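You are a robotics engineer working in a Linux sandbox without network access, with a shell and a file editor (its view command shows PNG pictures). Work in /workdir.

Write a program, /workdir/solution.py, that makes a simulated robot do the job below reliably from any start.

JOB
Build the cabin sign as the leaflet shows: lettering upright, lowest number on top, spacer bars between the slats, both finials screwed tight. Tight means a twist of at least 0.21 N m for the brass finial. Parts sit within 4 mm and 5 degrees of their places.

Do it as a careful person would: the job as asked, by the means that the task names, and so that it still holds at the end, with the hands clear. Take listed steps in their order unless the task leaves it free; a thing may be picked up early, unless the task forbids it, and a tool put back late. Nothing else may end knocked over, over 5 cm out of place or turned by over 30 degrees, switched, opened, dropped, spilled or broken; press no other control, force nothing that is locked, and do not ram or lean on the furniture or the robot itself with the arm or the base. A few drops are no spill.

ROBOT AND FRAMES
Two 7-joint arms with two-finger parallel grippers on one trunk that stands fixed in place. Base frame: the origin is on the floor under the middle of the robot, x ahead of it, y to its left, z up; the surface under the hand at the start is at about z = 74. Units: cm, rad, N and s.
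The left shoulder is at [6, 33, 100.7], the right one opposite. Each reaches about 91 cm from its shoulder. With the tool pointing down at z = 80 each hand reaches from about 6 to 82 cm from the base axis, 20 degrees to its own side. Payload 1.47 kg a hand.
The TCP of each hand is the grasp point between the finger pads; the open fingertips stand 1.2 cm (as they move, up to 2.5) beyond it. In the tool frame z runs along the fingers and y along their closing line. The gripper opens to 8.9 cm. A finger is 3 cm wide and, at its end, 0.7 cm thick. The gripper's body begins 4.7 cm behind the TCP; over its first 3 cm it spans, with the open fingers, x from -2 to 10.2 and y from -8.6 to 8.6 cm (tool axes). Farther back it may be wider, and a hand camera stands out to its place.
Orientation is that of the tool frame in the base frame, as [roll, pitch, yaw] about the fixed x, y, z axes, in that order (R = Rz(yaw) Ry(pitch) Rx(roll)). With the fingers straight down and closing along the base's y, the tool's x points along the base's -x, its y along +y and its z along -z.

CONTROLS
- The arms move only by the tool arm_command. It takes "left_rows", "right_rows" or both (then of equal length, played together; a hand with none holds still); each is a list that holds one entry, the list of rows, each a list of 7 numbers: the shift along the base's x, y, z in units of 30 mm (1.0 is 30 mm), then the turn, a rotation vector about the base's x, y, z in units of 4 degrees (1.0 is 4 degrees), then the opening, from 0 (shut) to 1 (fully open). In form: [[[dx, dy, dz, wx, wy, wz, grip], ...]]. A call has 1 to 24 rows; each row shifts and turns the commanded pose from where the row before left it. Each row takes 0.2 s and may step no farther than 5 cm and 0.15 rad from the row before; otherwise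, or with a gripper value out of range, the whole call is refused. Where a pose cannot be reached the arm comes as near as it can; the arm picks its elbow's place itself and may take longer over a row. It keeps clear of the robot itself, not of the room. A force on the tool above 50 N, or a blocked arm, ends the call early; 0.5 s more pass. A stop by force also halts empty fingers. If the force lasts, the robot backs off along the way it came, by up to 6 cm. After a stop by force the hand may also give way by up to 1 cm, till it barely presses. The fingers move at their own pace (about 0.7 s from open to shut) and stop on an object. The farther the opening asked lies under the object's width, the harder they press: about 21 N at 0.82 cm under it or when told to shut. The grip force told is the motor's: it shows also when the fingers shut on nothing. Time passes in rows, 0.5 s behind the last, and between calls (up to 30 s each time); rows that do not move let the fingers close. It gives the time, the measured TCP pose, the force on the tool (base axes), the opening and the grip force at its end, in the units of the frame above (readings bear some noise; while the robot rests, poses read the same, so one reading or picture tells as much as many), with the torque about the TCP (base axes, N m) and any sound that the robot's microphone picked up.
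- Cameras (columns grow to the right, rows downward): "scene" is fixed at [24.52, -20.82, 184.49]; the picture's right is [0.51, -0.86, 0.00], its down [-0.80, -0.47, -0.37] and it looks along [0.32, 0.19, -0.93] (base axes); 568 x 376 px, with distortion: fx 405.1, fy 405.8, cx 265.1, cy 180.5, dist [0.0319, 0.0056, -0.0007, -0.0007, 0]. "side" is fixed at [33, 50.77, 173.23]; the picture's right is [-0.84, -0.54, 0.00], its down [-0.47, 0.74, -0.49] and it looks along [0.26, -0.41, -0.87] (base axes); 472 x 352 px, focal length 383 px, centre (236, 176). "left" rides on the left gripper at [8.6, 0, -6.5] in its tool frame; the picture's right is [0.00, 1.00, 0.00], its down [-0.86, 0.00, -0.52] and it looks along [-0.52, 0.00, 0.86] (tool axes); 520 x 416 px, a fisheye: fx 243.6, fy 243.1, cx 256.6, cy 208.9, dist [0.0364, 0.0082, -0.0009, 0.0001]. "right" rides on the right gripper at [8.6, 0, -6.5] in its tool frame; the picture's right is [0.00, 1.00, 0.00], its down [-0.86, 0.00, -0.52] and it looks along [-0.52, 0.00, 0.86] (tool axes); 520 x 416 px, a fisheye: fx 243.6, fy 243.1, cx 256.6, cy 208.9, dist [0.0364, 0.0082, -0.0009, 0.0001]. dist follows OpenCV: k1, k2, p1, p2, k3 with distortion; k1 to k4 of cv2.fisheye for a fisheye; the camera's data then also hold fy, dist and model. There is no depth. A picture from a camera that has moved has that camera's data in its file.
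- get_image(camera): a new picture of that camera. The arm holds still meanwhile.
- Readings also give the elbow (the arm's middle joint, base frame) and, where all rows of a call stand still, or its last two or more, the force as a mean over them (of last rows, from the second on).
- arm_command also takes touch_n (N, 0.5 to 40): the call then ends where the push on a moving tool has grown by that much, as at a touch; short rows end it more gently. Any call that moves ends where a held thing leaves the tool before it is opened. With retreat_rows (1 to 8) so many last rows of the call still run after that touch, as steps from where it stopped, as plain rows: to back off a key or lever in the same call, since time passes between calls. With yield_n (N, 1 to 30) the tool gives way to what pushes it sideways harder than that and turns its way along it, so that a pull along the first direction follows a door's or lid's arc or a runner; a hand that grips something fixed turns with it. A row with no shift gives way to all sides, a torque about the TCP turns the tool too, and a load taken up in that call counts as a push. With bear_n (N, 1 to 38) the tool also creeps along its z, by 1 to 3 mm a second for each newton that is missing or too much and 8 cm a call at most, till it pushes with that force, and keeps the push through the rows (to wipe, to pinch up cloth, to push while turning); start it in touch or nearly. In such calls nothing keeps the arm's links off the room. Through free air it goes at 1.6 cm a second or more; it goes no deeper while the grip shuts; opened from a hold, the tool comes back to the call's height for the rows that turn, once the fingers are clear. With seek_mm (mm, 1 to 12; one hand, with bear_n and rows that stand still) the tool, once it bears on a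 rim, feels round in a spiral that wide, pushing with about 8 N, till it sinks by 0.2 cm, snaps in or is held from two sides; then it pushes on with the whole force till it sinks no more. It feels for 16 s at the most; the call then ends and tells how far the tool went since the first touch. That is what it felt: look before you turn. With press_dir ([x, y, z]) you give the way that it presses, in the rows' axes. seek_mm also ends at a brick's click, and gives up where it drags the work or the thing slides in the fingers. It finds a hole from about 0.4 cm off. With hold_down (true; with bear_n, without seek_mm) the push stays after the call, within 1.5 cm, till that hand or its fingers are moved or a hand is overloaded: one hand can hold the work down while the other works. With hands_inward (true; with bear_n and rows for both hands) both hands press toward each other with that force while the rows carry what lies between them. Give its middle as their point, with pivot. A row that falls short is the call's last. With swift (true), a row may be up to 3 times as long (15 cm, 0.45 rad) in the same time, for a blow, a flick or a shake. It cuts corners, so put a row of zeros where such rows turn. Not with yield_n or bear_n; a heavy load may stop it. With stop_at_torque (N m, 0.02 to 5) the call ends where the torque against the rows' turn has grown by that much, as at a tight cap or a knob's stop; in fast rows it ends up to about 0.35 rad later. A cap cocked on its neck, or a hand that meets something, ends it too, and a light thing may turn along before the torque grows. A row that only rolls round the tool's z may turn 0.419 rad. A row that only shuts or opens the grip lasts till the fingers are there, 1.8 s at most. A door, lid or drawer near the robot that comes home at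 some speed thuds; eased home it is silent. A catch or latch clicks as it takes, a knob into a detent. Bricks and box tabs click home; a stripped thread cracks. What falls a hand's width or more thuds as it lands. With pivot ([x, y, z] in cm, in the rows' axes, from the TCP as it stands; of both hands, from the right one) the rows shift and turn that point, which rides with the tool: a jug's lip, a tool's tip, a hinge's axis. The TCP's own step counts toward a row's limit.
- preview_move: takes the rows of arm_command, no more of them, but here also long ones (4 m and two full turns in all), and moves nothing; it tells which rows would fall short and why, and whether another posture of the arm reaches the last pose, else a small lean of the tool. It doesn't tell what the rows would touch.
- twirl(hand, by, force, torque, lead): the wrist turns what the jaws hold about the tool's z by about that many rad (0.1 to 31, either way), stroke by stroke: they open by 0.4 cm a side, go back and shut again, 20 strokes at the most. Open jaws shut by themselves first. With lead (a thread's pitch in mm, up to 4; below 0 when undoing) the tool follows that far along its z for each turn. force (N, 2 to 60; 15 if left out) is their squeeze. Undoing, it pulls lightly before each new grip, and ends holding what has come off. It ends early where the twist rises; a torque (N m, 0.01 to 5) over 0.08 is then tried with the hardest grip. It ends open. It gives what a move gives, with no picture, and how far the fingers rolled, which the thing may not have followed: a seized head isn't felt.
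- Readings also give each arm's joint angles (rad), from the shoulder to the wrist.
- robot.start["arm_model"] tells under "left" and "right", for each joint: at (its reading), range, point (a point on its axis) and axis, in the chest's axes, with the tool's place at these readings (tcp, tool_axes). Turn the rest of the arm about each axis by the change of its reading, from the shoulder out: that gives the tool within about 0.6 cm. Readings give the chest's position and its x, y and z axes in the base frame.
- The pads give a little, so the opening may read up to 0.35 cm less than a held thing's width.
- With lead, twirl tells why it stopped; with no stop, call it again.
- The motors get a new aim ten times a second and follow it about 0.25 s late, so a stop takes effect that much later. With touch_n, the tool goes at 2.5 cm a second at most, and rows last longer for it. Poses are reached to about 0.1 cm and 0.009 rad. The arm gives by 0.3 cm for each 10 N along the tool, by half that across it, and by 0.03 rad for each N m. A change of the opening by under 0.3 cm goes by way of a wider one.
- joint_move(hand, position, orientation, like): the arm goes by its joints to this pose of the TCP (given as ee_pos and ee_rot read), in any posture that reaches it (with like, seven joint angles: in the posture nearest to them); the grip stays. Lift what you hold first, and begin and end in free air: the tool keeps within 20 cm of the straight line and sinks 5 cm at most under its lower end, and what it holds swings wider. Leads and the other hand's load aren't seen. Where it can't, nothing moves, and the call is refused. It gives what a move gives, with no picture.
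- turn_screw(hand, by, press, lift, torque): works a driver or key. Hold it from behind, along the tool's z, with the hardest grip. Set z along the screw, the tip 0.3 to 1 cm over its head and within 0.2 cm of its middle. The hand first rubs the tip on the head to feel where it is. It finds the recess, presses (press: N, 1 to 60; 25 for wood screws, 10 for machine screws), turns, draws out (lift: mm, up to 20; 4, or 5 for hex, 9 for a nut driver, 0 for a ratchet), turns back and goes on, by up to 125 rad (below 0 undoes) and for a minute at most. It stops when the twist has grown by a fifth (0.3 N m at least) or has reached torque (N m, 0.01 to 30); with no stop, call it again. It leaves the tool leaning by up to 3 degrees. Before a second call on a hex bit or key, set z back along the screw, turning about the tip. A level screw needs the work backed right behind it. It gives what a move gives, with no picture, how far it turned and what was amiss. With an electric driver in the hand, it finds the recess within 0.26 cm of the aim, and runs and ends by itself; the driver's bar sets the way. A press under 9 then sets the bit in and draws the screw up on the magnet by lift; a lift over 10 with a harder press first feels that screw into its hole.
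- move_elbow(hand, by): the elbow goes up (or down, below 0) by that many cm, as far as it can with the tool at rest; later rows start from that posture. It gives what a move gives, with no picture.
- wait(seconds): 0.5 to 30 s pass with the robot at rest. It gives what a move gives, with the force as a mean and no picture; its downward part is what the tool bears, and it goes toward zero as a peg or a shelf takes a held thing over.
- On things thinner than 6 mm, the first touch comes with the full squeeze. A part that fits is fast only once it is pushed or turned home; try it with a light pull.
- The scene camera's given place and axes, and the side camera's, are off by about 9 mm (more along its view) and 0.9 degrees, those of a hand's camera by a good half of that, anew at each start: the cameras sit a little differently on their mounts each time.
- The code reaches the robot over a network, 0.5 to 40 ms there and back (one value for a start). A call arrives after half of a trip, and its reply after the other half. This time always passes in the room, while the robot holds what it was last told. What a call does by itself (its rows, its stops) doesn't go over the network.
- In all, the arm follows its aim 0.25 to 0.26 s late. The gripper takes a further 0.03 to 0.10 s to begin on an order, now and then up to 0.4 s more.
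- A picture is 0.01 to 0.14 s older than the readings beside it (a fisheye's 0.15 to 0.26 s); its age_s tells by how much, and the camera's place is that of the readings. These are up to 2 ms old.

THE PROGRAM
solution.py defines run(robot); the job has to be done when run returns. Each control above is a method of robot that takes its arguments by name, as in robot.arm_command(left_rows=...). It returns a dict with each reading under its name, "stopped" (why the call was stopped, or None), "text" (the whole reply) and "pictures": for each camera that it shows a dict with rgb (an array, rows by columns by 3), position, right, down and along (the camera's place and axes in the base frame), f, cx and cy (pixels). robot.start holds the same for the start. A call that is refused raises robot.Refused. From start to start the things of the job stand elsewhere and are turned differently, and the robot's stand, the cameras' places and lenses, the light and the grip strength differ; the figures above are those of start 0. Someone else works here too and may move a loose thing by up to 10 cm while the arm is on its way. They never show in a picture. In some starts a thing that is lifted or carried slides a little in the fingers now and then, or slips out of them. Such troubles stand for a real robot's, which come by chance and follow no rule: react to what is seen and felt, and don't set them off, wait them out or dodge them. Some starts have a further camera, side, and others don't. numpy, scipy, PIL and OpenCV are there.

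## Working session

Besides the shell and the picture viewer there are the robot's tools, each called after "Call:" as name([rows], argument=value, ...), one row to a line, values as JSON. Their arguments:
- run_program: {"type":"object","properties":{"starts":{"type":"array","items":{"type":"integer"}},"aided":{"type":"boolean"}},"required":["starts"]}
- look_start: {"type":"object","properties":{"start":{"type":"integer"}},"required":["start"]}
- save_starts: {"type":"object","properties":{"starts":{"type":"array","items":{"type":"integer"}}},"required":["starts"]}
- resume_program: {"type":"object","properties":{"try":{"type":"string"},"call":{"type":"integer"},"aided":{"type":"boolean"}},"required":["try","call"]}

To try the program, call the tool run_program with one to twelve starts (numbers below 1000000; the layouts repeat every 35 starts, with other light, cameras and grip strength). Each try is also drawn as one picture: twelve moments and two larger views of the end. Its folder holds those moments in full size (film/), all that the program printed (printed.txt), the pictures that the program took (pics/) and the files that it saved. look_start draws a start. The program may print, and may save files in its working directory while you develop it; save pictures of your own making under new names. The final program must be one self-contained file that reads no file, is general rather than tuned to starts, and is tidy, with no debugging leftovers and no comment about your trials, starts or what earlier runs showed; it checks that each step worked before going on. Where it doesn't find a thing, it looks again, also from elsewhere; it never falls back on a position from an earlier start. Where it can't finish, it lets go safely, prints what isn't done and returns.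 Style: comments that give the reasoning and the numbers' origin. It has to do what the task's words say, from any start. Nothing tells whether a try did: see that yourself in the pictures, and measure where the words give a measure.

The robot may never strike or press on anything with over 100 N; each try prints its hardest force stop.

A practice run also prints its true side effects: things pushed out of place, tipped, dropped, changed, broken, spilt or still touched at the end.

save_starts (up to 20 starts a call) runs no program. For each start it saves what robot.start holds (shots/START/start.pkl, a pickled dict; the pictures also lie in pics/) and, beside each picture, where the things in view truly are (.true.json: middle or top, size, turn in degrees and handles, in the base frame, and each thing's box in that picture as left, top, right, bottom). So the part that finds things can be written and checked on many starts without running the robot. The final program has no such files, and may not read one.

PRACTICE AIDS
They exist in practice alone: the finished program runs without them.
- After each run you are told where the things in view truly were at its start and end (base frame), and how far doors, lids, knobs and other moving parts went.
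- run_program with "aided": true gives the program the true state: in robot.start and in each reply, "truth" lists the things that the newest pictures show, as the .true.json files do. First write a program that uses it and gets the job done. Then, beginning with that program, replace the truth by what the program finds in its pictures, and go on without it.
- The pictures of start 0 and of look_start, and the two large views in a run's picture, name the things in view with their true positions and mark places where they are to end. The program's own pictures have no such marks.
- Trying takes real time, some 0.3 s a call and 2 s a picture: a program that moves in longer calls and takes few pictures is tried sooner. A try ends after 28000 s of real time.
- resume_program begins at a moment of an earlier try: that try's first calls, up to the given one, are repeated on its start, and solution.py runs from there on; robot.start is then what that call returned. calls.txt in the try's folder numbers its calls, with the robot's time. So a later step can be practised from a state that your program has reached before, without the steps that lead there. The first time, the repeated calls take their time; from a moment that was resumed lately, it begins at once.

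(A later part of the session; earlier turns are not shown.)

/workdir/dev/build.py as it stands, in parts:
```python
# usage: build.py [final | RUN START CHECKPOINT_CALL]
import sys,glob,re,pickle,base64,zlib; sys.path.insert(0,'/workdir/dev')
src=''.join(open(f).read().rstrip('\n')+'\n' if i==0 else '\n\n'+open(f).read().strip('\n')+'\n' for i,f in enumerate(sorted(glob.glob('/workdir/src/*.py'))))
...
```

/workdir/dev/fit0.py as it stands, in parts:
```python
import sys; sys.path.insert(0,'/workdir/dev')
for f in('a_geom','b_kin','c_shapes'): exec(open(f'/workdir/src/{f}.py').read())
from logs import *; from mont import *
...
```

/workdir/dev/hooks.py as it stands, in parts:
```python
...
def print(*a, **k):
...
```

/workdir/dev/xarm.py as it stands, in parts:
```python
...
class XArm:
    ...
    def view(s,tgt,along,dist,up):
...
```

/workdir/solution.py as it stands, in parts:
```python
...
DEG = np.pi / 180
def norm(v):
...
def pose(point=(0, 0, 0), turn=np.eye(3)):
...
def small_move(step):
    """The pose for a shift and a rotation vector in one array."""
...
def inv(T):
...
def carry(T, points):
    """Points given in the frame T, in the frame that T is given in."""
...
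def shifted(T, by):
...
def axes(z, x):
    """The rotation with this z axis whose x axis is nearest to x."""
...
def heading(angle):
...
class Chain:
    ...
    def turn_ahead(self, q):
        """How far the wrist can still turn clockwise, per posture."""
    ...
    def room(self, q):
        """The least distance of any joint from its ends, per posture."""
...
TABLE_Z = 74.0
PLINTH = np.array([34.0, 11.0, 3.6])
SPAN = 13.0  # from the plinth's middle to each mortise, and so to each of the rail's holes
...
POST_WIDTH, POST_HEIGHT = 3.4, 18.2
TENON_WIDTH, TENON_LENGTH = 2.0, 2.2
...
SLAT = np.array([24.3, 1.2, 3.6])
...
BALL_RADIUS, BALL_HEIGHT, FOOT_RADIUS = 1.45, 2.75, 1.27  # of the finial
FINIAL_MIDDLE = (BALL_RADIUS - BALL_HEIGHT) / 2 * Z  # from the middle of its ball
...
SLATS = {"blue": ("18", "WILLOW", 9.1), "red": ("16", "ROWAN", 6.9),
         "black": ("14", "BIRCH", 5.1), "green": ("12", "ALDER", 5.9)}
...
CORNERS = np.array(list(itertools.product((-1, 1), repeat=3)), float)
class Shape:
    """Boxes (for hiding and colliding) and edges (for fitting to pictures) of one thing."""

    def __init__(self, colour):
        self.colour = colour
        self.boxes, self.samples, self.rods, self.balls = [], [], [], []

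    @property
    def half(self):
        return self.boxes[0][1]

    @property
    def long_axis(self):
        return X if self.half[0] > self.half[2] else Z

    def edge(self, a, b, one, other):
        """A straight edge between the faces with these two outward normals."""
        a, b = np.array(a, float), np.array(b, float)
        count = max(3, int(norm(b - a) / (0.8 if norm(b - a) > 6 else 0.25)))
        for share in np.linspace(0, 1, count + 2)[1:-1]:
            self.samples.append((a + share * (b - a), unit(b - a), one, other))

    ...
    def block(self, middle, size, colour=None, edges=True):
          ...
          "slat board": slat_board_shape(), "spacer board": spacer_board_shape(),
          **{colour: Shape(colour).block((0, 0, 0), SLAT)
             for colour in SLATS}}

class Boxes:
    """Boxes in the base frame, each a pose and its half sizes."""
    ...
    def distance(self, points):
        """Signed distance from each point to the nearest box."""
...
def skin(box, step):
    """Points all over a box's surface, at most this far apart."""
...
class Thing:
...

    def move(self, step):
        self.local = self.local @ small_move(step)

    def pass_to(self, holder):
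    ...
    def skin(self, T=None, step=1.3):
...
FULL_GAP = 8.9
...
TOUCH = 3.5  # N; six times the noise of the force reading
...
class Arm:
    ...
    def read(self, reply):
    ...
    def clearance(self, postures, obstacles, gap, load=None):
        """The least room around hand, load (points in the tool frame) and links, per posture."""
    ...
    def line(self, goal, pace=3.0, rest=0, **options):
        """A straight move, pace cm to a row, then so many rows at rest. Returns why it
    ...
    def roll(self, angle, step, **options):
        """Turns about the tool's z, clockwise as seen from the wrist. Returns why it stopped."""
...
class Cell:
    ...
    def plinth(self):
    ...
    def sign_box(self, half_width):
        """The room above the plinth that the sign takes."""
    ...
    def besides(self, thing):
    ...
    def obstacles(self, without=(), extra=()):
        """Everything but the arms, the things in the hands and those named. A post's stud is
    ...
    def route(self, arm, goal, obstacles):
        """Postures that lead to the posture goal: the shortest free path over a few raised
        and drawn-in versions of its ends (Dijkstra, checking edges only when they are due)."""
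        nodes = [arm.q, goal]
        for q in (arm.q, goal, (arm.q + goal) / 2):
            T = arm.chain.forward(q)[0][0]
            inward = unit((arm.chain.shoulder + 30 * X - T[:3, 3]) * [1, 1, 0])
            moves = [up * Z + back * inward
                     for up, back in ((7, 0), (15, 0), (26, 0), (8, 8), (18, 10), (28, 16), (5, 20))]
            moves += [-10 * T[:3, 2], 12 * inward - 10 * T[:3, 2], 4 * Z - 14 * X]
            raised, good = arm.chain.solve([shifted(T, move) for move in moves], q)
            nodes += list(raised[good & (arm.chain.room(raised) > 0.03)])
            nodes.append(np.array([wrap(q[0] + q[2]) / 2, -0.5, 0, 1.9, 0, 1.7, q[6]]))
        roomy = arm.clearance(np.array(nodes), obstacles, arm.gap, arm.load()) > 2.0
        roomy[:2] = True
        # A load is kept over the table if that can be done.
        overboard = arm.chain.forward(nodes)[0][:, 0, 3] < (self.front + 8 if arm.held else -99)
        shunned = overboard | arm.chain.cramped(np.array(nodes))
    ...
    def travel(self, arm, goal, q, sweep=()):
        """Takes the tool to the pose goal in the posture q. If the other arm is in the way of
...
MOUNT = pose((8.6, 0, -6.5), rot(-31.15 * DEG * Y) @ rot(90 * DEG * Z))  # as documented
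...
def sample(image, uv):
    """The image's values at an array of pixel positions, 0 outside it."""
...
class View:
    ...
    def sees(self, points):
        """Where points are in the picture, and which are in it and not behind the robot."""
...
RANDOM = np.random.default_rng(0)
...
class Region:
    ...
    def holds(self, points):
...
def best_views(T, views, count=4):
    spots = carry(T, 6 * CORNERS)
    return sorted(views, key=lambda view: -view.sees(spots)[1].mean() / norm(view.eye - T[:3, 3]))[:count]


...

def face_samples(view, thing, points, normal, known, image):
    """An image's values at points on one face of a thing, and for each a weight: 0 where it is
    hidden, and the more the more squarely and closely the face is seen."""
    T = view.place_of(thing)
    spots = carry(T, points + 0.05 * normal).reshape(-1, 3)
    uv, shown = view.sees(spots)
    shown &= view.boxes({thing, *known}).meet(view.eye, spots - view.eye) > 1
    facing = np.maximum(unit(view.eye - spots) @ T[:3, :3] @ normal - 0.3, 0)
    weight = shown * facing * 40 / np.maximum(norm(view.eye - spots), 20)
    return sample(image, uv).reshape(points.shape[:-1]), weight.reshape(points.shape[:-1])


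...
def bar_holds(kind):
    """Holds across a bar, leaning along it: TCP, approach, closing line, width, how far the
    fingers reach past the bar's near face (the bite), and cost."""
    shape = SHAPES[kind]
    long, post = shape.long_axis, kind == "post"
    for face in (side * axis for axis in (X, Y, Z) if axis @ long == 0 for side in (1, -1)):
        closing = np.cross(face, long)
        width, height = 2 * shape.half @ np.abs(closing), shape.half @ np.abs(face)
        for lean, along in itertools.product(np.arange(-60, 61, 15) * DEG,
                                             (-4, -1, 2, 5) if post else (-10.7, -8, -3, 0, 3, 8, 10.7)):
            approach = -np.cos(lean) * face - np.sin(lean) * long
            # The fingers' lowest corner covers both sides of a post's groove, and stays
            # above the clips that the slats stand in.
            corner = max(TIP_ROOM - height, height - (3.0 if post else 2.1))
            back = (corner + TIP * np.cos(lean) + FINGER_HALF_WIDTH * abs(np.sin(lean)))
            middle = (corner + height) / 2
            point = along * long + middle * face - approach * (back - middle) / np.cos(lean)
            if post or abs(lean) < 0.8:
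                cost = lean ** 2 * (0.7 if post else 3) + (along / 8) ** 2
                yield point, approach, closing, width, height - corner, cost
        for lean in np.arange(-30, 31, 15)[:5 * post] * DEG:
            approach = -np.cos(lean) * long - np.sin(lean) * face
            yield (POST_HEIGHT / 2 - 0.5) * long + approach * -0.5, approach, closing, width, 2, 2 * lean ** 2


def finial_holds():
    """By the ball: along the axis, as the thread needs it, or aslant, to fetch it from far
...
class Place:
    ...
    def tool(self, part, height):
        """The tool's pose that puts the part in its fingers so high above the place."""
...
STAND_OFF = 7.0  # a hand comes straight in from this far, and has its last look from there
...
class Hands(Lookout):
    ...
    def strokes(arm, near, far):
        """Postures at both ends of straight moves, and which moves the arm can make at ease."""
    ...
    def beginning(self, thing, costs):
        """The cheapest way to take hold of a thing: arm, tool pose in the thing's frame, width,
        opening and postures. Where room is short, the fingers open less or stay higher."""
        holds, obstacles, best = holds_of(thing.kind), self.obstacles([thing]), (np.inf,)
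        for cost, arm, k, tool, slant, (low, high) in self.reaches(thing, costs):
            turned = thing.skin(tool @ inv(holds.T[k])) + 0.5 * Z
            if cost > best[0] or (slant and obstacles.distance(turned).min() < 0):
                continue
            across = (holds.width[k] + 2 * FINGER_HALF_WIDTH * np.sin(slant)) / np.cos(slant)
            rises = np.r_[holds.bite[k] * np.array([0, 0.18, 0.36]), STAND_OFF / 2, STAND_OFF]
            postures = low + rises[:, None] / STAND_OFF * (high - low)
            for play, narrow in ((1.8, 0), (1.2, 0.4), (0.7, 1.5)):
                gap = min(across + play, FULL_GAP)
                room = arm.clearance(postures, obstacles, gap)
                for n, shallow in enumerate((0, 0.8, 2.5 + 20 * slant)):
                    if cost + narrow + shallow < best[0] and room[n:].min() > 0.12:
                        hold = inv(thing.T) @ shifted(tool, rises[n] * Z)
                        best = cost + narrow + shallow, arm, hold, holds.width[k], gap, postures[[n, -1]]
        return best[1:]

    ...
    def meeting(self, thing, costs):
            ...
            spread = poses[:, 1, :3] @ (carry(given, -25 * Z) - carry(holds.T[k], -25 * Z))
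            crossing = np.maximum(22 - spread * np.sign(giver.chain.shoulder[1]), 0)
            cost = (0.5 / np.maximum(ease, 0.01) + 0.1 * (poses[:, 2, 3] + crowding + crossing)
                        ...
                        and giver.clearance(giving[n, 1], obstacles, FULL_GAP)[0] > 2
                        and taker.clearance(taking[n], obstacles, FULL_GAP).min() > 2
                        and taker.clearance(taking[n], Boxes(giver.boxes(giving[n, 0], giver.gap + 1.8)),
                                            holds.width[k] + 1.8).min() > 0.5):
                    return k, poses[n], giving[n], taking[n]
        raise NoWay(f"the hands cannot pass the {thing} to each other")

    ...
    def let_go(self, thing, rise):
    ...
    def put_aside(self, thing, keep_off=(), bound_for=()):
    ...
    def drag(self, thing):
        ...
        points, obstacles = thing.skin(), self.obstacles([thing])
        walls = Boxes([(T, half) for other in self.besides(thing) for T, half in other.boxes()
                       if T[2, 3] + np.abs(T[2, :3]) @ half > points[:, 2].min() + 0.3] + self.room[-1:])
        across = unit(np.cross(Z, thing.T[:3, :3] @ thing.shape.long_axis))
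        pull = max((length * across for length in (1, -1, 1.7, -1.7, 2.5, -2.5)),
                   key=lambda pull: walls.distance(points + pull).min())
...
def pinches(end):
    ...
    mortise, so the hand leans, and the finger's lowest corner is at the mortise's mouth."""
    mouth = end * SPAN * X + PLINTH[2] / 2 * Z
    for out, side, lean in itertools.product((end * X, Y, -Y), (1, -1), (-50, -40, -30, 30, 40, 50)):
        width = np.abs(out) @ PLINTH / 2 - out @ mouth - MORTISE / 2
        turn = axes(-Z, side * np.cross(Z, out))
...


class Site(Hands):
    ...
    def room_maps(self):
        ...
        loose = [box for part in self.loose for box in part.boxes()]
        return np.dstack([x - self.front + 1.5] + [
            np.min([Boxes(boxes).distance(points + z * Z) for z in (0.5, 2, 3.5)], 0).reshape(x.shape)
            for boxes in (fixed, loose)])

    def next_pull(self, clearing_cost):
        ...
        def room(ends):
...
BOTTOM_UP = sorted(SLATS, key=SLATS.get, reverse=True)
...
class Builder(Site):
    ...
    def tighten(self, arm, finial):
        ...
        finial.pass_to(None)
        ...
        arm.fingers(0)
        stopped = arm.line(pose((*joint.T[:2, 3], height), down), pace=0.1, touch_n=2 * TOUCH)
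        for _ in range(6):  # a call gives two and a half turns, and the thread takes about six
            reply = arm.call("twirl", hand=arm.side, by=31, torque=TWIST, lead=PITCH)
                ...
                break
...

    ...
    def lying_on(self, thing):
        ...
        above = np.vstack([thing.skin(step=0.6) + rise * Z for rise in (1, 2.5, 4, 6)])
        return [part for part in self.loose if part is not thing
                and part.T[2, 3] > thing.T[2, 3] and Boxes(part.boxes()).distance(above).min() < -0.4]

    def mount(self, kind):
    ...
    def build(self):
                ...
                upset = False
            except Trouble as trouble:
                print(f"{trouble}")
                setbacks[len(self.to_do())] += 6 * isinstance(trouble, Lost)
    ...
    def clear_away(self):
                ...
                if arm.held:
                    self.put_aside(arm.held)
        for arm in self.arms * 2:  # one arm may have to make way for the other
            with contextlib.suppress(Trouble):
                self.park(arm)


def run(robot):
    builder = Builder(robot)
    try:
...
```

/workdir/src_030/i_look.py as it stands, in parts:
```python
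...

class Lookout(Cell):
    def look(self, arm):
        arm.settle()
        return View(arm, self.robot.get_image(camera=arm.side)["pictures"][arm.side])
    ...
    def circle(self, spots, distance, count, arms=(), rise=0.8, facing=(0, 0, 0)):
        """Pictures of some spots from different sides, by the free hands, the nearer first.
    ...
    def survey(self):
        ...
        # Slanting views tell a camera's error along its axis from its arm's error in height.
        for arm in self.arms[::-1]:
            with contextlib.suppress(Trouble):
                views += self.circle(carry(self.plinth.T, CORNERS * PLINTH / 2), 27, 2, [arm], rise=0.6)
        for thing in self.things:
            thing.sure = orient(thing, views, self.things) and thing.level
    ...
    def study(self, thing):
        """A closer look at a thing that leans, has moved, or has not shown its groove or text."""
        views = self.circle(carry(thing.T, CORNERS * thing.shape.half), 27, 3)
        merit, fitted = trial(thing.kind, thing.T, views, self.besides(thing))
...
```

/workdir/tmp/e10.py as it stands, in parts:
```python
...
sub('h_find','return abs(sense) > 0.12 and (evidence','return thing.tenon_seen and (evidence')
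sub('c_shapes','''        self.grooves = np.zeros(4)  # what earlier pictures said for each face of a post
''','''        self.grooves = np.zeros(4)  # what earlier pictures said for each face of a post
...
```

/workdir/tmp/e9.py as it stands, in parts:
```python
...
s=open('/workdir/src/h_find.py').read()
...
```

```bash
cd /workdir && grep -nE '^.{101,}$' src/*.py | grep -vE ':\s*(DEBUG\.append|print\(f?" )'
```

```text
src/b_kin.py:68:        return (self.high[6] - self.low[6]) / 2 - self.hand * (q[..., 6] - (self.high[6] + self.low[6]) / 2)
src/d_arm.py:209:                              position=(goal[:3, 3] - self.bias).tolist(), orientation=angles.tolist())
src/e_cell.py:55:        return [thing for thing in self.things if thing.kind == kind and built in (None, thing.built)]
src/e_cell.py:114:                     for up, back in ((7, 0), (15, 0), (26, 0), (8, 8), (18, 10), (28, 16), (5, 20))]
src/e_cell.py:149:            path = room > (0.5 if yielding else 1.5) and self.route(arm, q, self.obstacles(extra=other))
src/g_fit.py:47:        return np.where(self.rim, np.where(self.under, ends, (ends + crisp) / 2), 1.5 * np.minimum(crisp, 0.5))
src/g_fit.py:59:        trust = np.minimum(np.where(self.rim, 0.2, 0.5 if reach < 4 else 0.1)[:, None] + 1.2 * ends, 1)
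src/g_fit.py:70:                 & (np.abs((off * self.across).sum(2)) < np.abs(offset)[:, None] + 0.7) & ~self.under)
src/g_fit.py:83:            self.thing: np.hstack([own, np.cross(self.points, own)]), view: np.hstack([shift, turn]),
src/h_find.py:58:            rays = rays[(cv2.resize(both[..., 0], view.free.shape[::-1]) > 0.5) & (rays[..., 2] < -0.2)]
src/h_find.py:129:        return [pose(T[:3, 3])] + [pose(T[:3, 3], axes(heading(k * np.pi / 4), Z)) for k in range(8)]
src/h_find.py:151:    return sorted(views, key=lambda view: -view.sees(spots)[1].mean() / norm(view.eye - T[:3, 3]))[:count]
src/h_find.py:173:    borne = (np.minimum(gaps, points[:, 2] - TABLE_Z) < 0.1) & (points[:, 2] < points[:, 2].min() + 0.1)
src/h_find.py:259:        light, weight = face_samples(view, post, points @ turn.T, turn[:, 0], known, view.brightness)
src/h_find.py:261:        darker[k] += weight @ (np.minimum(light[:, :2].mean(1), light[:, 6:].mean(1)) - light[:, 2:6].mean(1))
src/h_find.py:309:        light, weight = face_samples(view, slat, points * [side, side, 1], -side * Y, known, view.brightness)
src/h_find.py:312:            upright, upturned = (cv2.matchTemplate(np.float32(light * weight), way[3:-3, 6:-6], cv2.TM_CCORR).max()
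src/h_find.py:383:        for down, (aside, worth) in itertools.product((0.1, 0.6), ((0, 2), (side, -1), (-side, -1))):
src/i_look.py:31:                camera = pose(origin + (*place, TABLE_Z + 40), axes(along, np.cross(along, heading(up * DEG))))
src/i_look.py:34:                if good[0] and arm.chain.room(q)[0] > 0.05 and arm.clearance(q, self.obstacles(), FULL_GAP)[0] > 1:
src/i_look.py:85:        free = sorted((arm for arm in arms or self.arms if not arm.held), key=lambda arm: norm(arm.chain.shoulder - middle))
src/i_look.py:88:                if len(views) < count and not arm.other.held and norm(arm.other.tool[:3, 3] - middle) < 45:
src/i_look.py:146:                views += self.circle(carry(self.plinth.T, CORNERS * PLINTH / 2), 27, 2, [arm], rise=0.6)
src/i_look.py:196:        ring = [thing.T[:3, 3] * [1, 1, 0] + TABLE_Z * Z + 15 * heading(k * np.pi / 3) for k in range(6)]
src/j_grasp.py:22:                                             (-4, -1, 2, 5) if post else (-10.7, -8, -3, 0, 3, 8, 10.7)):
src/j_grasp.py:35:            yield (POST_HEIGHT / 2 - 0.5) * long + approach * -0.5, approach, closing, width, 2, 2 * lean ** 2
src/j_grasp.py:50:            yield FINIAL_MIDDLE + aside * closing + 1.5 * out, -out, Z, BALL_HEIGHT + BALL_RADIUS, 1, 4
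src/j_grasp.py:58:        for point, approach, closing, width, *rest in finial_holds() if kind == "finial" else bar_holds(kind):
src/k_hands.py:87:            # A tipped hand has to stay higher for its lower finger, at the cost of the other's bite.
src/k_hands.py:90:            keep = np.flatnonzero(np.isfinite(costs[arm]) & (near[:, 2, 2] < -0.4) & (higher < 0.4 * holds.bite))
src/k_hands.py:94:                cost += 2 * thing.missed * RANDOM.random()  # so that a bad hold is not tried for ever
src/k_hands.py:115:                        best = cost + narrow + shallow, arm, hold, holds.width[k], gap, postures[[n, -1]]
src/k_hands.py:169:        crowding = np.maximum(18 - Boxes([self.sign_box(POST_WIDTH / 2)]).distance(poses[:, :3, 3]), 0)
src/k_hands.py:172:            (giving, one), (taking, other) = (self.strokes(arm, poses @ T, poses @ T @ pose(-STAND_OFF * Z))
src/k_hands.py:185:                        and taker.clearance(taking[n], Boxes(giver.boxes(giving[n, 0], giver.gap + 1.8)),
src/k_hands.py:231:        goals = [shifted(arm.aim, way) for way in (rise * Z, back, back + 3 * Z, back / 2 + rise * Z)]
src/k_hands.py:269:        good = ((lines > low) & (lines < high))[..., :2].all((1, 2)) & (room > 2) & (reach.min(0) < 76)
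src/k_hands.py:311:                       if T[2, 3] + np.abs(T[2, :3]) @ half > points[:, 2].min() + 0.3] + self.room[-1:])
src/l_site.py:17:    for out, side, lean in itertools.product((end * X, Y, -Y), (1, -1), (-50, -40, -30, 30, 40, 50)):
src/l_site.py:56:            np.min([Boxes(boxes).distance(points + z * Z) for z in (0.5, 2, 3.5)], 0).reshape(x.shape)
src/l_site.py:85:            kept = np.argsort(totals + RANDOM.random(len(totals)) * (totals > totals.min()) * 3)[:60]
src/l_site.py:97:        way = np.array([shifted(poses[0], STAND_OFF * Z), *poses, shifted(poses[-1], STAND_OFF * Z)])
src/l_site.py:138:            poses = np.array([pose(ends.mean(0), axes(Z, sense * (ends[0] - ends[1]))) for ends in path])
src/m_sign.py:8:ORDER = ["post", "post", BOTTOM_UP[0], *(kind for slat in BOTTOM_UP[1:] for kind in ("spacer", slat)),
src/m_sign.py:22:                      pose(POST_HEIGHT / 2 * Z, axes(Z, -end * X)), TENON_LENGTH) for end in (-1, 1)]
src/m_sign.py:146:            if thing.T[2, 3] < joint.T[2, 3] + 0.8 or not arm.line(joint.tool(thing, 0.4), pace=0.5, touch_n=TOUCH):
src/m_sign.py:173:            views += self.circle(carry(thing.T, CORNERS * thing.shape.half), 27, 1, facing=joint.T[:3, 0])
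src/m_sign.py:188:            return arm.roll(arm.chain.turn_ahead(arm.q) - ahead, 0.3, pivot=foot.tolist(), **options)
src/m_sign.py:241:                self.travel(arm, shifted(joint.T @ holds.T[k], joint.hover * Z), postures[1], postures)
src/m_sign.py:249:                and part.T[2, 3] > thing.T[2, 3] and Boxes(part.boxes()).distance(above).min() < -0.4]
```

```bash
cd /workdir && grep -h "CRASH" runs/0[12]*/out.txt | sort | awk '{$1="";$2="";print}' | sort | uniq -c; cat dev/ed.py
cat > tmp/wrap.py <<'EOF'
import sys; sys.path.insert(0,'/workdir/dev')
def sub(f,a,b):
    p=f'/workdir/src/{f}.py'; s=open(p).read()
    assert s.count(a)==1,(f,a,s.count(a))
    open(p,'w').write(s.replace(a,b))
sub('b_kin','''        return (self.high[6] - self.low[6]) / 2 - self.hand * (q[..., 6] - (self.high[6] + self.low[6]) / 2)
''','''        return self.high[6] - q[..., 6] if self.hand > 0 else q[..., 6] - self.low[6]
''')
sub('d_arm','''                              position=(goal[:3, 3] - self.bias).tolist(), orientation=angles.tolist())
''','''                              position=(goal[:3, 3] - self.bias).tolist(),
                              orientation=angles.tolist())
''')
sub('e_cell','''        return [thing for thing in self.things if thing.kind == kind and built in (None, thing.built)]
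''','''        return [thing for thing in self.things
                if thing.kind == kind and built in (None, thing.built)]
''')
sub('e_cell','''            moves = [up * Z + back * inward
                     for up, back in ((7, 0), (15, 0), (26, 0), (8, 8), (18, 10), (28, 16), (5, 20))]
''','''            moves = [up * Z + back * inward for up, back in
                     ((7, 0), (15, 0), (26, 0), (8, 8), (18, 10), (28, 16), (5, 20))]
''')
sub('e_cell','''            path = room > (0.5 if yielding else 1.5) and self.route(arm, q, self.obstacles(extra=other))
''','''            path = (room > (0.5 if yielding else 1.5)
                    and self.route(arm, q, self.obstacles(extra=other)))
''')
sub('g_fit','''        return np.where(self.rim, np.where(self.under, ends, (ends + crisp) / 2), 1.5 * np.minimum(crisp, 0.5))
''','''        return np.where(self.rim, np.where(self.under, ends, (ends + crisp) / 2),
                        1.5 * np.minimum(crisp, 0.5))
''')
sub('g_fit','''        trust = np.minimum(np.where(self.rim, 0.2, 0.5 if reach < 4 else 0.1)[:, None] + 1.2 * ends, 1)
''','''        trust = np.where(self.rim, 0.2, 0.5 if reach < 4 else 0.1)
        trust = np.minimum(trust[:, None] + 1.2 * ends, 1)
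''')
sub('g_fit','''                 & (np.abs((off * self.across).sum(2)) < np.abs(offset)[:, None] + 0.7) & ~self.under)
''','''                 & (np.abs((off * self.across).sum(2)) < np.abs(offset)[:, None] + 0.7)
                 & ~self.under)
''')
sub('g_fit','''            self.thing: np.hstack([own, np.cross(self.points, own)]), view: np.hstack([shift, turn]),
''','''            self.thing: np.hstack([own, np.cross(self.points, own)]),
            view: np.hstack([shift, turn]),
''')
sub('h_find','''            rays = rays[(cv2.resize(both[..., 0], view.free.shape[::-1]) > 0.5) & (rays[..., 2] < -0.2)]
''','''            coloured = cv2.resize(both[..., 0], view.free.shape[::-1]) > 0.5
            rays = rays[coloured & (rays[..., 2] < -0.2)]
''')
sub('h_find','''        return [pose(T[:3, 3])] + [pose(T[:3, 3], axes(heading(k * np.pi / 4), Z)) for k in range(8)]
''','''        lying = [pose(T[:3, 3], axes(heading(k * np.pi / 4), Z)) for k in range(8)]
        return [pose(T[:3, 3])] + lying
''')
sub('h_find','''    spots = carry(T, 6 * CORNERS)
    return sorted(views, key=lambda view: -view.sees(spots)[1].mean() / norm(view.eye - T[:3, 3]))[:count]
''','''    """The pictures that show the most of a place, from the nearest."""
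    spots = carry(T, 6 * CORNERS)
    return sorted(views, key=lambda view:
                  -view.sees(spots)[1].mean() / norm(view.eye - T[:3, 3]))[:count]
''')
sub('h_find','''    borne = (np.minimum(gaps, points[:, 2] - TABLE_Z) < 0.1) & (points[:, 2] < points[:, 2].min() + 0.1)
''','''    heights = points[:, 2] - TABLE_Z
    borne = (np.minimum(gaps, heights) < 0.1) & (heights < heights.min() + 0.1)
''')
sub('h_find','''        light, weight = face_samples(view, post, points @ turn.T, turn[:, 0], known, view.brightness)
''','''        light, weight = face_samples(view, post, points @ turn.T, turn[:, 0], known)
''')
sub('h_find','''        darker[k] += weight @ (np.minimum(light[:, :2].mean(1), light[:, 6:].mean(1)) - light[:, 2:6].mean(1))
''','''        beside = np.minimum(light[:, :2].mean(1), light[:, 6:].mean(1))
        darker[k] += weight @ (beside - light[:, 2:6].mean(1))
''')
sub('h_find','''-side * Y, known, view.brightness)''','''-side * Y, known)''')
sub('h_find','''def face_samples(view, thing, points, normal, known, image):
    """An image's values at points on one face of a thing, and for each a weight: 0 where it is
''','''def face_samples(view, thing, points, normal, known):
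    """The brightness at points on one face of a thing, and for each a weight: 0 where it is
''')
sub('h_find','''    return sample(image, uv).reshape(points.shape[:-1]), weight.reshape(points.shape[:-1])
''','''    return sample(view.brightness, uv).reshape(points.shape[:-1]), weight.reshape(points.shape[:-1])
''')
sub('h_find','''            upright, upturned = (cv2.matchTemplate(np.float32(light * weight), way[3:-3, 6:-6], cv2.TM_CCORR).max()
''','''            face = np.float32(light * weight)
            upright, upturned = (cv2.matchTemplate(face, way[3:-3, 6:-6], cv2.TM_CCORR).max()
''')
sub('h_find','''        for down, (aside, worth) in itertools.product((0.1, 0.6), ((0, 2), (side, -1), (-side, -1))):
''','''        strips = (0, 2), (side, -1), (-side, -1)
        for down, (aside, worth) in itertools.product((0.1, 0.6), strips):
''')
sub('i_look','''                camera = pose(origin + (*place, TABLE_Z + 40), axes(along, np.cross(along, heading(up * DEG))))
                goal = camera @ inv(MOUNT)
''','''                turn = axes(along, np.cross(along, heading(up * DEG)))
                goal = pose(origin + (*place, TABLE_Z + 40), turn) @ inv(MOUNT)
''')
sub('i_look','''                if good[0] and arm.chain.room(q)[0] > 0.05 and arm.clearance(q, self.obstacles(), FULL_GAP)[0] > 1:
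''','''                if (good[0] and arm.chain.room(q)[0] > 0.05
                        and arm.clearance(q, self.obstacles(), FULL_GAP)[0] > 1):
''')
sub('i_look','''        free = sorted((arm for arm in arms or self.arms if not arm.held), key=lambda arm: norm(arm.chain.shoulder - middle))
        for arm in free:
''','''        free = [arm for arm in arms or self.arms if not arm.held]
        for arm in sorted(free, key=lambda arm: norm(arm.chain.shoulder - middle)):
''')
sub('i_look','''                if len(views) < count and not arm.other.held and norm(arm.other.tool[:3, 3] - middle) < 45:
''','''                crowded = not arm.other.held and norm(arm.other.tool[:3, 3] - middle) < 45
                if crowded and len(views) < count:
''')
sub('i_look','''        for arm in self.arms[::-1]:
            with contextlib.suppress(Trouble):
                views += self.circle(carry(self.plinth.T, CORNERS * PLINTH / 2), 27, 2, [arm], rise=0.6)
''','''        for arm in self.arms[::-1]:
            with contextlib.suppress(Trouble):
                views += self.circle(self.plinth.corners, CLOSE, 2, [arm], rise=0.6)
''')
sub('i_look','''self.circle(carry(thing.T, CORNERS * thing.shape.half), 27, 3)''','''self.circle(thing.corners, CLOSE, 3)''')
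sub('m_sign','''self.circle(carry(thing.T, CORNERS * thing.shape.half), 27, 1, facing=joint.T[:3, 0])''','''self.circle(thing.corners, CLOSE, 1, facing=joint.T[:3, 0])''')
sub('i_look','''

class Lookout(Cell):''','''CLOSE = 27.0  # the least distance from which the longest part fits well into a picture


class Lookout(Cell):''')
sub('c_shapes','''    def move(self, step):
        self.local = self.local @ small_move(step)
''','''    @property
    def corners(self):
        return carry(self.T, CORNERS * self.shape.half)

    def move(self, step):
        self.local = self.local @ small_move(step)
''')
sub('i_look','''        ring = [thing.T[:3, 3] * [1, 1, 0] + TABLE_Z * Z + 15 * heading(k * np.pi / 3) for k in range(6)]
        views = self.circle(np.array(ring), 40, 3)
''','''        ring = np.array([15 * heading(k * np.pi / 3) for k in range(6)])
        views = self.circle(ring + (*thing.T[:2, 3], TABLE_Z), 40, 3)
''')
sub('j_grasp','''        for lean, along in itertools.product(np.arange(-60, 61, 15) * DEG,
                                             (-4, -1, 2, 5) if post else (-10.7, -8, -3, 0, 3, 8, 10.7)):
''','''        for lean, along in itertools.product(np.arange(-60, 61, 15) * DEG, stations):
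''')
sub('j_grasp','''    long, post = shape.long_axis, kind == "post"
''','''    long, post = shape.long_axis, kind == "post"
    stations = (-4, -1, 2, 5) if post else (-10.7, -8, -3, 0, 3, 8, 10.7)
''')
sub('j_grasp','''        for lean in np.arange(-30, 31, 15)[:5 * post] * DEG:
            approach = -np.cos(lean) * long - np.sin(lean) * face
            yield (POST_HEIGHT / 2 - 0.5) * long + approach * -0.5, approach, closing, width, 2, 2 * lean ** 2
''','''        if post:  # it can also be taken end on, over its stud
            for lean in np.arange(-30, 31, 15) * DEG:
                approach = -np.cos(lean) * long - np.sin(lean) * face
                point = (POST_HEIGHT / 2 - 0.5) * long - 0.5 * approach
                yield point, approach, closing, width, 2, 2 * lean ** 2
''')
sub('j_grasp','''            yield FINIAL_MIDDLE + aside * closing + 1.5 * out, -out, Z, BALL_HEIGHT + BALL_RADIUS, 1, 4
''','''            point = FINIAL_MIDDLE + aside * closing + 1.5 * out
            yield point, -out, Z, BALL_HEIGHT + BALL_RADIUS, 1, 4
''')
sub('j_grasp','''        for point, approach, closing, width, *rest in finial_holds() if kind == "finial" else bar_holds(kind):
''','''        offers = finial_holds() if kind == "finial" else bar_holds(kind)
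        for point, approach, closing, width, *rest in offers:
''')
sub('k_hands','''            # A tipped hand has to stay higher for its lower finger, at the cost of the other's bite.
''','''            # A tipped hand stays higher for its lower finger, at the cost of the other's bite.
''')
sub('k_hands','''            keep = np.flatnonzero(np.isfinite(costs[arm]) & (near[:, 2, 2] < -0.4) & (higher < 0.4 * holds.bite))
''','''            keep = np.flatnonzero(np.isfinite(costs[arm]) & (near[:, 2, 2] < -0.4)
                                  & (higher < 0.4 * holds.bite))
''')
sub('k_hands','''  # so that a bad hold is not tried for ever''','''  # or a bad hold is tried for ever''')
sub('k_hands','''                    if cost + narrow + shallow < best[0] and room[n:].min() > 0.12:
                        hold = inv(thing.T) @ shifted(tool, rises[n] * Z)
                        best = cost + narrow + shallow, arm, hold, holds.width[k], gap, postures[[n, -1]]
''','''                    total = cost + narrow + shallow
                    if total < best[0] and room[n:].min() > 0.12:
                        hold = inv(thing.T) @ shifted(tool, rises[n] * Z)
                        best = total, arm, hold, holds.width[k], gap, postures[[n, -1]]
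''')
sub('k_hands','''        crowding = np.maximum(18 - Boxes([self.sign_box(POST_WIDTH / 2)]).distance(poses[:, :3, 3]), 0)
''','''        sign = Boxes([self.sign_box(POST_WIDTH / 2)])
        crowding = np.maximum(18 - sign.distance(poses[:, :3, 3]), 0)
''')
sub('k_hands','''            (giving, one), (taking, other) = (self.strokes(arm, poses @ T, poses @ T @ pose(-STAND_OFF * Z))
                                              for arm, T in ((giver, given), (taker, holds.T[k])))
''','''            (giving, one), (taking, other) = (
                self.strokes(arm, poses @ T, poses @ T @ pose(-STAND_OFF * Z))
                for arm, T in ((giver, given), (taker, holds.T[k])))
''')
sub('k_hands','''                        and taker.clearance(taking[n], obstacles, FULL_GAP).min() > 2
                        and taker.clearance(taking[n], Boxes(giver.boxes(giving[n, 0], giver.gap + 1.8)),
                                            holds.width[k] + 1.8).min() > 0.5):
                    return k, poses[n], giving[n], taking[n]
''','''                        and taker.clearance(taking[n], obstacles, FULL_GAP).min() > 2):
                    partner = Boxes(giver.boxes(giving[n, 0], giver.gap + 1.8))
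                    if taker.clearance(taking[n], partner, holds.width[k] + 1.8).min() > 0.5:
                        return k, poses[n], giving[n], taking[n]
''')
sub('k_hands','''        goals = [shifted(arm.aim, way) for way in (rise * Z, back, back + 3 * Z, back / 2 + rise * Z)]
''','''        ways = rise * Z, back, back + 3 * Z, back / 2 + rise * Z
        goals = [shifted(arm.aim, way) for way in ways]
''')
sub('k_hands','''        good = ((lines > low) & (lines < high))[..., :2].all((1, 2)) & (room > 2) & (reach.min(0) < 76)
''','''        inside = ((lines > low) & (lines < high))[..., :2].all((1, 2))
        good = inside & (room > 2) & (reach.min(0) < 76)
''')
sub('k_hands','''        walls = Boxes([(T, half) for other in self.besides(thing) for T, half in other.boxes()
                       if T[2, 3] + np.abs(T[2, :3]) @ half > points[:, 2].min() + 0.3] + self.room[-1:])
''','''        walls = Boxes([(T, half) for other in self.besides(thing) for T, half in other.boxes()
                       if T[2, 3] + np.abs(T[2, :3]) @ half > points[:, 2].min() + 0.3]
                      + self.room[-1:])
''')
sub('l_site','''    mouth = end * SPAN * X + PLINTH[2] / 2 * Z
    for out, side, lean in itertools.product((end * X, Y, -Y), (1, -1), (-50, -40, -30, 30, 40, 50)):
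''','''    mouth, leans = end * SPAN * X + PLINTH[2] / 2 * Z, (-50, -40, -30, 30, 40, 50)
    for out, side, lean in itertools.product((end * X, Y, -Y), (1, -1), leans):
''')
sub('l_site','''        return np.dstack([x - self.front + 1.5] + [
            np.min([Boxes(boxes).distance(points + z * Z) for z in (0.5, 2, 3.5)], 0).reshape(x.shape)
            for boxes in (fixed, loose)])
''','''        gaps = [np.min([Boxes(boxes).distance(points + z * Z) for z in (0.5, 2, 3.5)], 0)
                for boxes in (fixed, loose)]
        return np.dstack([x - self.front + 1.5, *np.reshape(gaps, (2, *x.shape))])
''')
sub('l_site','''            kept = np.argsort(totals + RANDOM.random(len(totals)) * (totals > totals.min()) * 3)[:60]
''','''            variety = RANDOM.random(len(totals)) * (totals > totals.min()) * 3
            kept = np.argsort(totals + variety)[:60]
''')
sub('l_site','''        way = np.array([shifted(poses[0], STAND_OFF * Z), *poses, shifted(poses[-1], STAND_OFF * Z)])
''','''        up = pose(STAND_OFF * Z)
        way = np.array([up @ poses[0], *poses, up @ poses[-1]])
''')
sub('l_site','''            poses = np.array([pose(ends.mean(0), axes(Z, sense * (ends[0] - ends[1]))) for ends in path])
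''','''            poses = np.array([pose((a + b) / 2, axes(Z, sense * (a - b))) for a, b in path])
''')
sub('m_sign','''ORDER = ["post", "post", BOTTOM_UP[0], *(kind for slat in BOTTOM_UP[1:] for kind in ("spacer", slat)),
         "rail", "finial", "finial"]
''','''STACK = [kind for slat in BOTTOM_UP for kind in ("spacer", slat)][1:]
ORDER = ["post", "post", *STACK, "rail", "finial", "finial"]
''')
sub('m_sign','''                      pose(POST_HEIGHT / 2 * Z, axes(Z, -end * X)), TENON_LENGTH) for end in (-1, 1)]
''','''                      pose(POST_HEIGHT / 2 * Z, axes(Z, -end * X)), TENON_LENGTH)
                for end in (-1, 1)]
''')
sub('m_sign','''            if thing.T[2, 3] < joint.T[2, 3] + 0.8 or not arm.line(joint.tool(thing, 0.4), pace=0.5, touch_n=TOUCH):
''','''            if (thing.T[2, 3] < joint.T[2, 3] + 0.8
                    or not arm.line(joint.tool(thing, 0.4), pace=0.5, touch_n=TOUCH)):
''')
sub('m_sign','''            return arm.roll(arm.chain.turn_ahead(arm.q) - ahead, 0.3, pivot=foot.tolist(), **options)
''','''            angle = arm.chain.turn_ahead(arm.q) - ahead
            return arm.roll(angle, 0.3, pivot=foot.tolist(), **options)
''')
sub('m_sign','''                self.travel(arm, shifted(joint.T @ holds.T[k], joint.hover * Z), postures[1], postures)
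''','''                above = shifted(joint.T @ holds.T[k], joint.hover * Z)
                self.travel(arm, above, postures[1], postures)
''')
sub('m_sign','''        return [part for part in self.loose if part is not thing
                and part.T[2, 3] > thing.T[2, 3] and Boxes(part.boxes()).distance(above).min() < -0.4]
''','''        return [part for part in self.loose if part.T[2, 3] > thing.T[2, 3]
                and Boxes(part.boxes()).distance(above).min() < -0.4]
''')
sub('m_sign','''print(f"{trouble}")''','''print(trouble)''')
sub('m_sign','''        stopped = arm.line(pose((*joint.T[:2, 3], height), down), pace=0.1, touch_n=2 * TOUCH)
        print("   plumb", stopped, ''','''        arm.line(pose((*joint.T[:2, 3], height), down), pace=0.1, touch_n=2 * TOUCH)
        print("   plumb", ''')
sub('c_shapes','''          **{colour: Shape(colour).block((0, 0, 0), SLAT)
             for colour in SLATS}}''','''          **{colour: Shape(colour).block((0, 0, 0), SLAT) for colour in SLATS}}''')
EOF
python tmp/wrap.py && python dev/build.py final && awk 'length>100' solution.py | wc -l && python -c "
import ast;ast.parse(open('solution.py').read())"; sed -n 1,20p src/i_look.py
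```

```text
      1   CRASH NoWay('the hands cannot pass the finial to each other')
      6   CRASH RuntimeError('dev cap')
      1   CRASH Trouble('stopped (left hand): the held thing left the tool; the commanded pose is now the measured one')
      1   CRASH Trouble('stopped (right hand): the held thing left the tool; the commanded pose is now the measured one')
      1   CRASH ValueError("axes don't match array")
def sub(path,old,new,count=1):
    p='/workdir/src/'+path.removesuffix('.py')+'.py'; s=open(p).read()
    assert s.count(old)>=1,(path,old[:60]); assert count!=1 or s.count(old)==1,('many',path,old[:60])
    open(p,'w').write(s.replace(old,new))
def fun(path,name,new):
    """replaces a whole def (or class) by name; new='' deletes it"""
    import re
    p='/workdir/src/'+path.removesuffix('.py')+'.py'; L=open(p).read().split('\n')
    ks=[k for k,l in enumerate(L) if re.match(r'\s*(def|class) '+name+r'\b',l)]; assert len(ks)==1,(path,name,ks)
    a=ks[0]; ind=len(L[a])-len(L[a].lstrip()); b=a+1
    while b<len(L) and (not L[b].strip() or len(L[b])-len(L[b].lstrip())>ind): b+=1
    while not L[b-1].strip(): b-=1
    while L[a-1].strip().startswith('@'): a-=1
    if not new:
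        while not L[a-1].strip(): a-=1
    L[a:b]=new.strip('\n').split('\n') if new else []
    open(p,'w').write('\n'.join(L))
0


# --------------------------------------------------------------------------------------
# Taking the cameras to where they can see.
# --------------------------------------------------------------------------------------
KIT = ["slat board", "spacer board", "plinth", "red", "green", "blue", "finial", "finial",
       "spacer", "spacer", "spacer", "rail", "post", "post", "black"]  # the easiest to tell first
# Views of the bench from 40 cm above it: the camera's x and y, its lean, and the picture's up.
# A camera sees 46 cm ahead and 60 cm to either side from there; three headings for each camera
# tell its mount's error from the things' places. The first views are placed from the robot's
# base, the others from the point between the boards.
FIRST_VIEWS = {"left": [((52, 22), (0, 0), 0), ((44, 30), (0, 0), -25)],
               "right": [((52, -23), (0, 0), 0), ((44, -30), (0, 0), 25)]}
BENCH_VIEWS = {"left": [((4, 2), (0.1, 0), -15), ((-4, 12), (0, 0.15), -75),
                        ((-2, 22), (0, 0), 80), ((-4, 42), (0, -0.1), -10)],
               "right": [((10, -16), (0.1, 0.1), 15), ((-4, -28), (0, 0), -80),
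                         ((-4, -48), (0, 0.1), 80), ((-2, -50), (0.1, 0), 0)]}
CLOSE = 27.0  # the least distance from which the longest part fits well into a picture
```

```bash
cd /workdir && grep -l "CRASH \(Val\|Trou\|NoW\)" runs/0[12]*/out.txt; cat > tmp/e1.py <<'EOF'
import sys; sys.path.insert(0,'/workdir/dev')
from ed import *
sub('m_sign','''                    self.put_aside(arm.held)
        for arm in self.arms * 2:''','''                    self.put_aside(arm.held)
        for arm in self.arms:
            with contextlib.suppress(Trouble):
                if arm.held:  # with no way to a free spot, it is lowered onto what is below
                    drop = arm.held.skin()[:, 2].min() - TABLE_Z
                    arm.line(shifted(arm.aim, -drop * Z), pace=0.5, touch_n=TOUCH)
                    self.let_go(arm.held, STAND_OFF)
        for arm in self.arms * 2:''')
sub('m_sign','''            except Trouble as trouble:
                print(trouble)''','''            except (Trouble, ValueError) as trouble:  # useless pictures can make a fit singular
                print(trouble)''')
EOF
python tmp/e1.py && python dev/build.py final && cat > tmp/lint.py <<'EOF'
import ast,sys,collections,re,builtins
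src=open('/workdir/solution.py').read(); t=ast.parse(src)
words=collections.Counter()
for n in ast.walk(t):
    if isinstance(n,ast.Name) and isinstance(n.ctx,ast.Load): words[n.id]+=1
    if isinstance(n,ast.Attribute) and isinstance(n.ctx,ast.Load): words[n.attr]+=1
for n in ast.walk(t):
    if isinstance(n,(ast.FunctionDef,ast.ClassDef)) and not words[n.name] and not n.name.startswith('__'): print('unused def',n.name)
    if isinstance(n,ast.Attribute) and isinstance(n.ctx,ast.Store) and not words[n.attr]: print('unused attr',n.attr)
    if isinstance(n,(ast.Import,ast.ImportFrom)):
        for a in n.names:
            if not words[(a.asname or a.name)]: print('unused import',a.name)
top=set()
for n in t.body:
    for m in ast.walk(n) if isinstance(n,ast.Assign) else []:
        if isinstance(m,ast.Name) and isinstance(m.ctx,ast.Store):
            top.add(m.id)
            if not words[m.id]: print('unused const',m.id)
    if isinstance(n,(ast.FunctionDef,ast.ClassDef)): top.add(n.name)
    if isinstance(n,(ast.Import,ast.ImportFrom)): top|={a.asname or a.name for a in n.names}
def funcs(b):
    for n in b:
        if isinstance(n,ast.FunctionDef): yield n
        elif isinstance(n,ast.ClassDef): yield from funcs(n.body)
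for f in funcs(t.body):
    st=set();ld=set()
    for m in ast.walk(f):
        if isinstance(m,ast.Name): (ld if isinstance(m.ctx,ast.Load) else st).add(m.id)
        if isinstance(m,ast.arg): st.add(m.arg)
        if isinstance(m,ast.FunctionDef) and m is not f: st.add(m.name)
    for v in st-ld-{'_'}: print('unused local',f.name,v)
    for v in ld-st-top-set(dir(builtins)): print('undefined',f.name,v)
print([l for l in src.splitlines() if re.search(r'\b(trial|tries|run \d|start \d|starts|debug|TODO|earlier)\b',l,re.I)])
EOF
python tmp/lint.py; grep -n "print(" solution.py; grep -n "open(" solution.py; grep -nP "\s+$" solution.py | head -3; python - <<'EOF'
import re
s=open('/workdir/solution.py').read()
print(len(re.findall(r'\n\n\n\n',s)))
EOF
```

```text
runs/011_start1/out.txt
runs/011_start34/out.txt
runs/017_start51/out.txt
runs/020_start51/out.txt
unused def yaw_of
unused def between
unused attr moment
undefined call refusal
unused local grip self
undefined mount reason
undefined build trouble
undefined run trouble
['        self.grooves = np.zeros(4)  # what earlier pictures said for each face of a post', '    """A step did not go as planned. Whoever catches this looks again and tries anew."""', '        T, starts, ends = self.skeleton(self.q if q is None else q)', '        for a, b, r in zip(starts[0], ends[0], 0.9 * self.LINK_RADII):', '        for T, starts, ends in zip(*self.skeleton(postures)):', '            links = (starts + share * (ends - starts)).reshape(-1, 3)', 'def trial(kind, T, views, known):', '        tried += [trial(kind, U, best_views(T, views), known) for U in attitudes(kind, T)]', '        tried.append(trial(kind, T, best_views(thing.T, views), known))', '            merit, _ = trial(thing.kind, thing.T, near, self.besides(thing))', '        merit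, fitted = trial(thing.kind, thing.T, views, self.besides(thing))', '        for earlier in thing.laid_at:  # if it has to be moved again, that spot was no good', '            cost += 2 * (norm(spots - earlier) < 6)']
2230:        print(f"the {thing} has been moved to a free spot")
2261:                return print(f"the {thing} has been drawn out")
2437:            print(f"drawing the plinth {norm(path[-1, 0] - path[0, 0]):.0f} cm nearer")
2570:            print(f"the {thing} did not go in; trying again")
2664:        print(f"the finial is tightened to {twist} N m")
2705:                print(reason)
2767:                print(trouble)
2792:        print("the sign is built")
2795:        print(f"giving up, since {trouble}; not fitted: {missing}")
0
```

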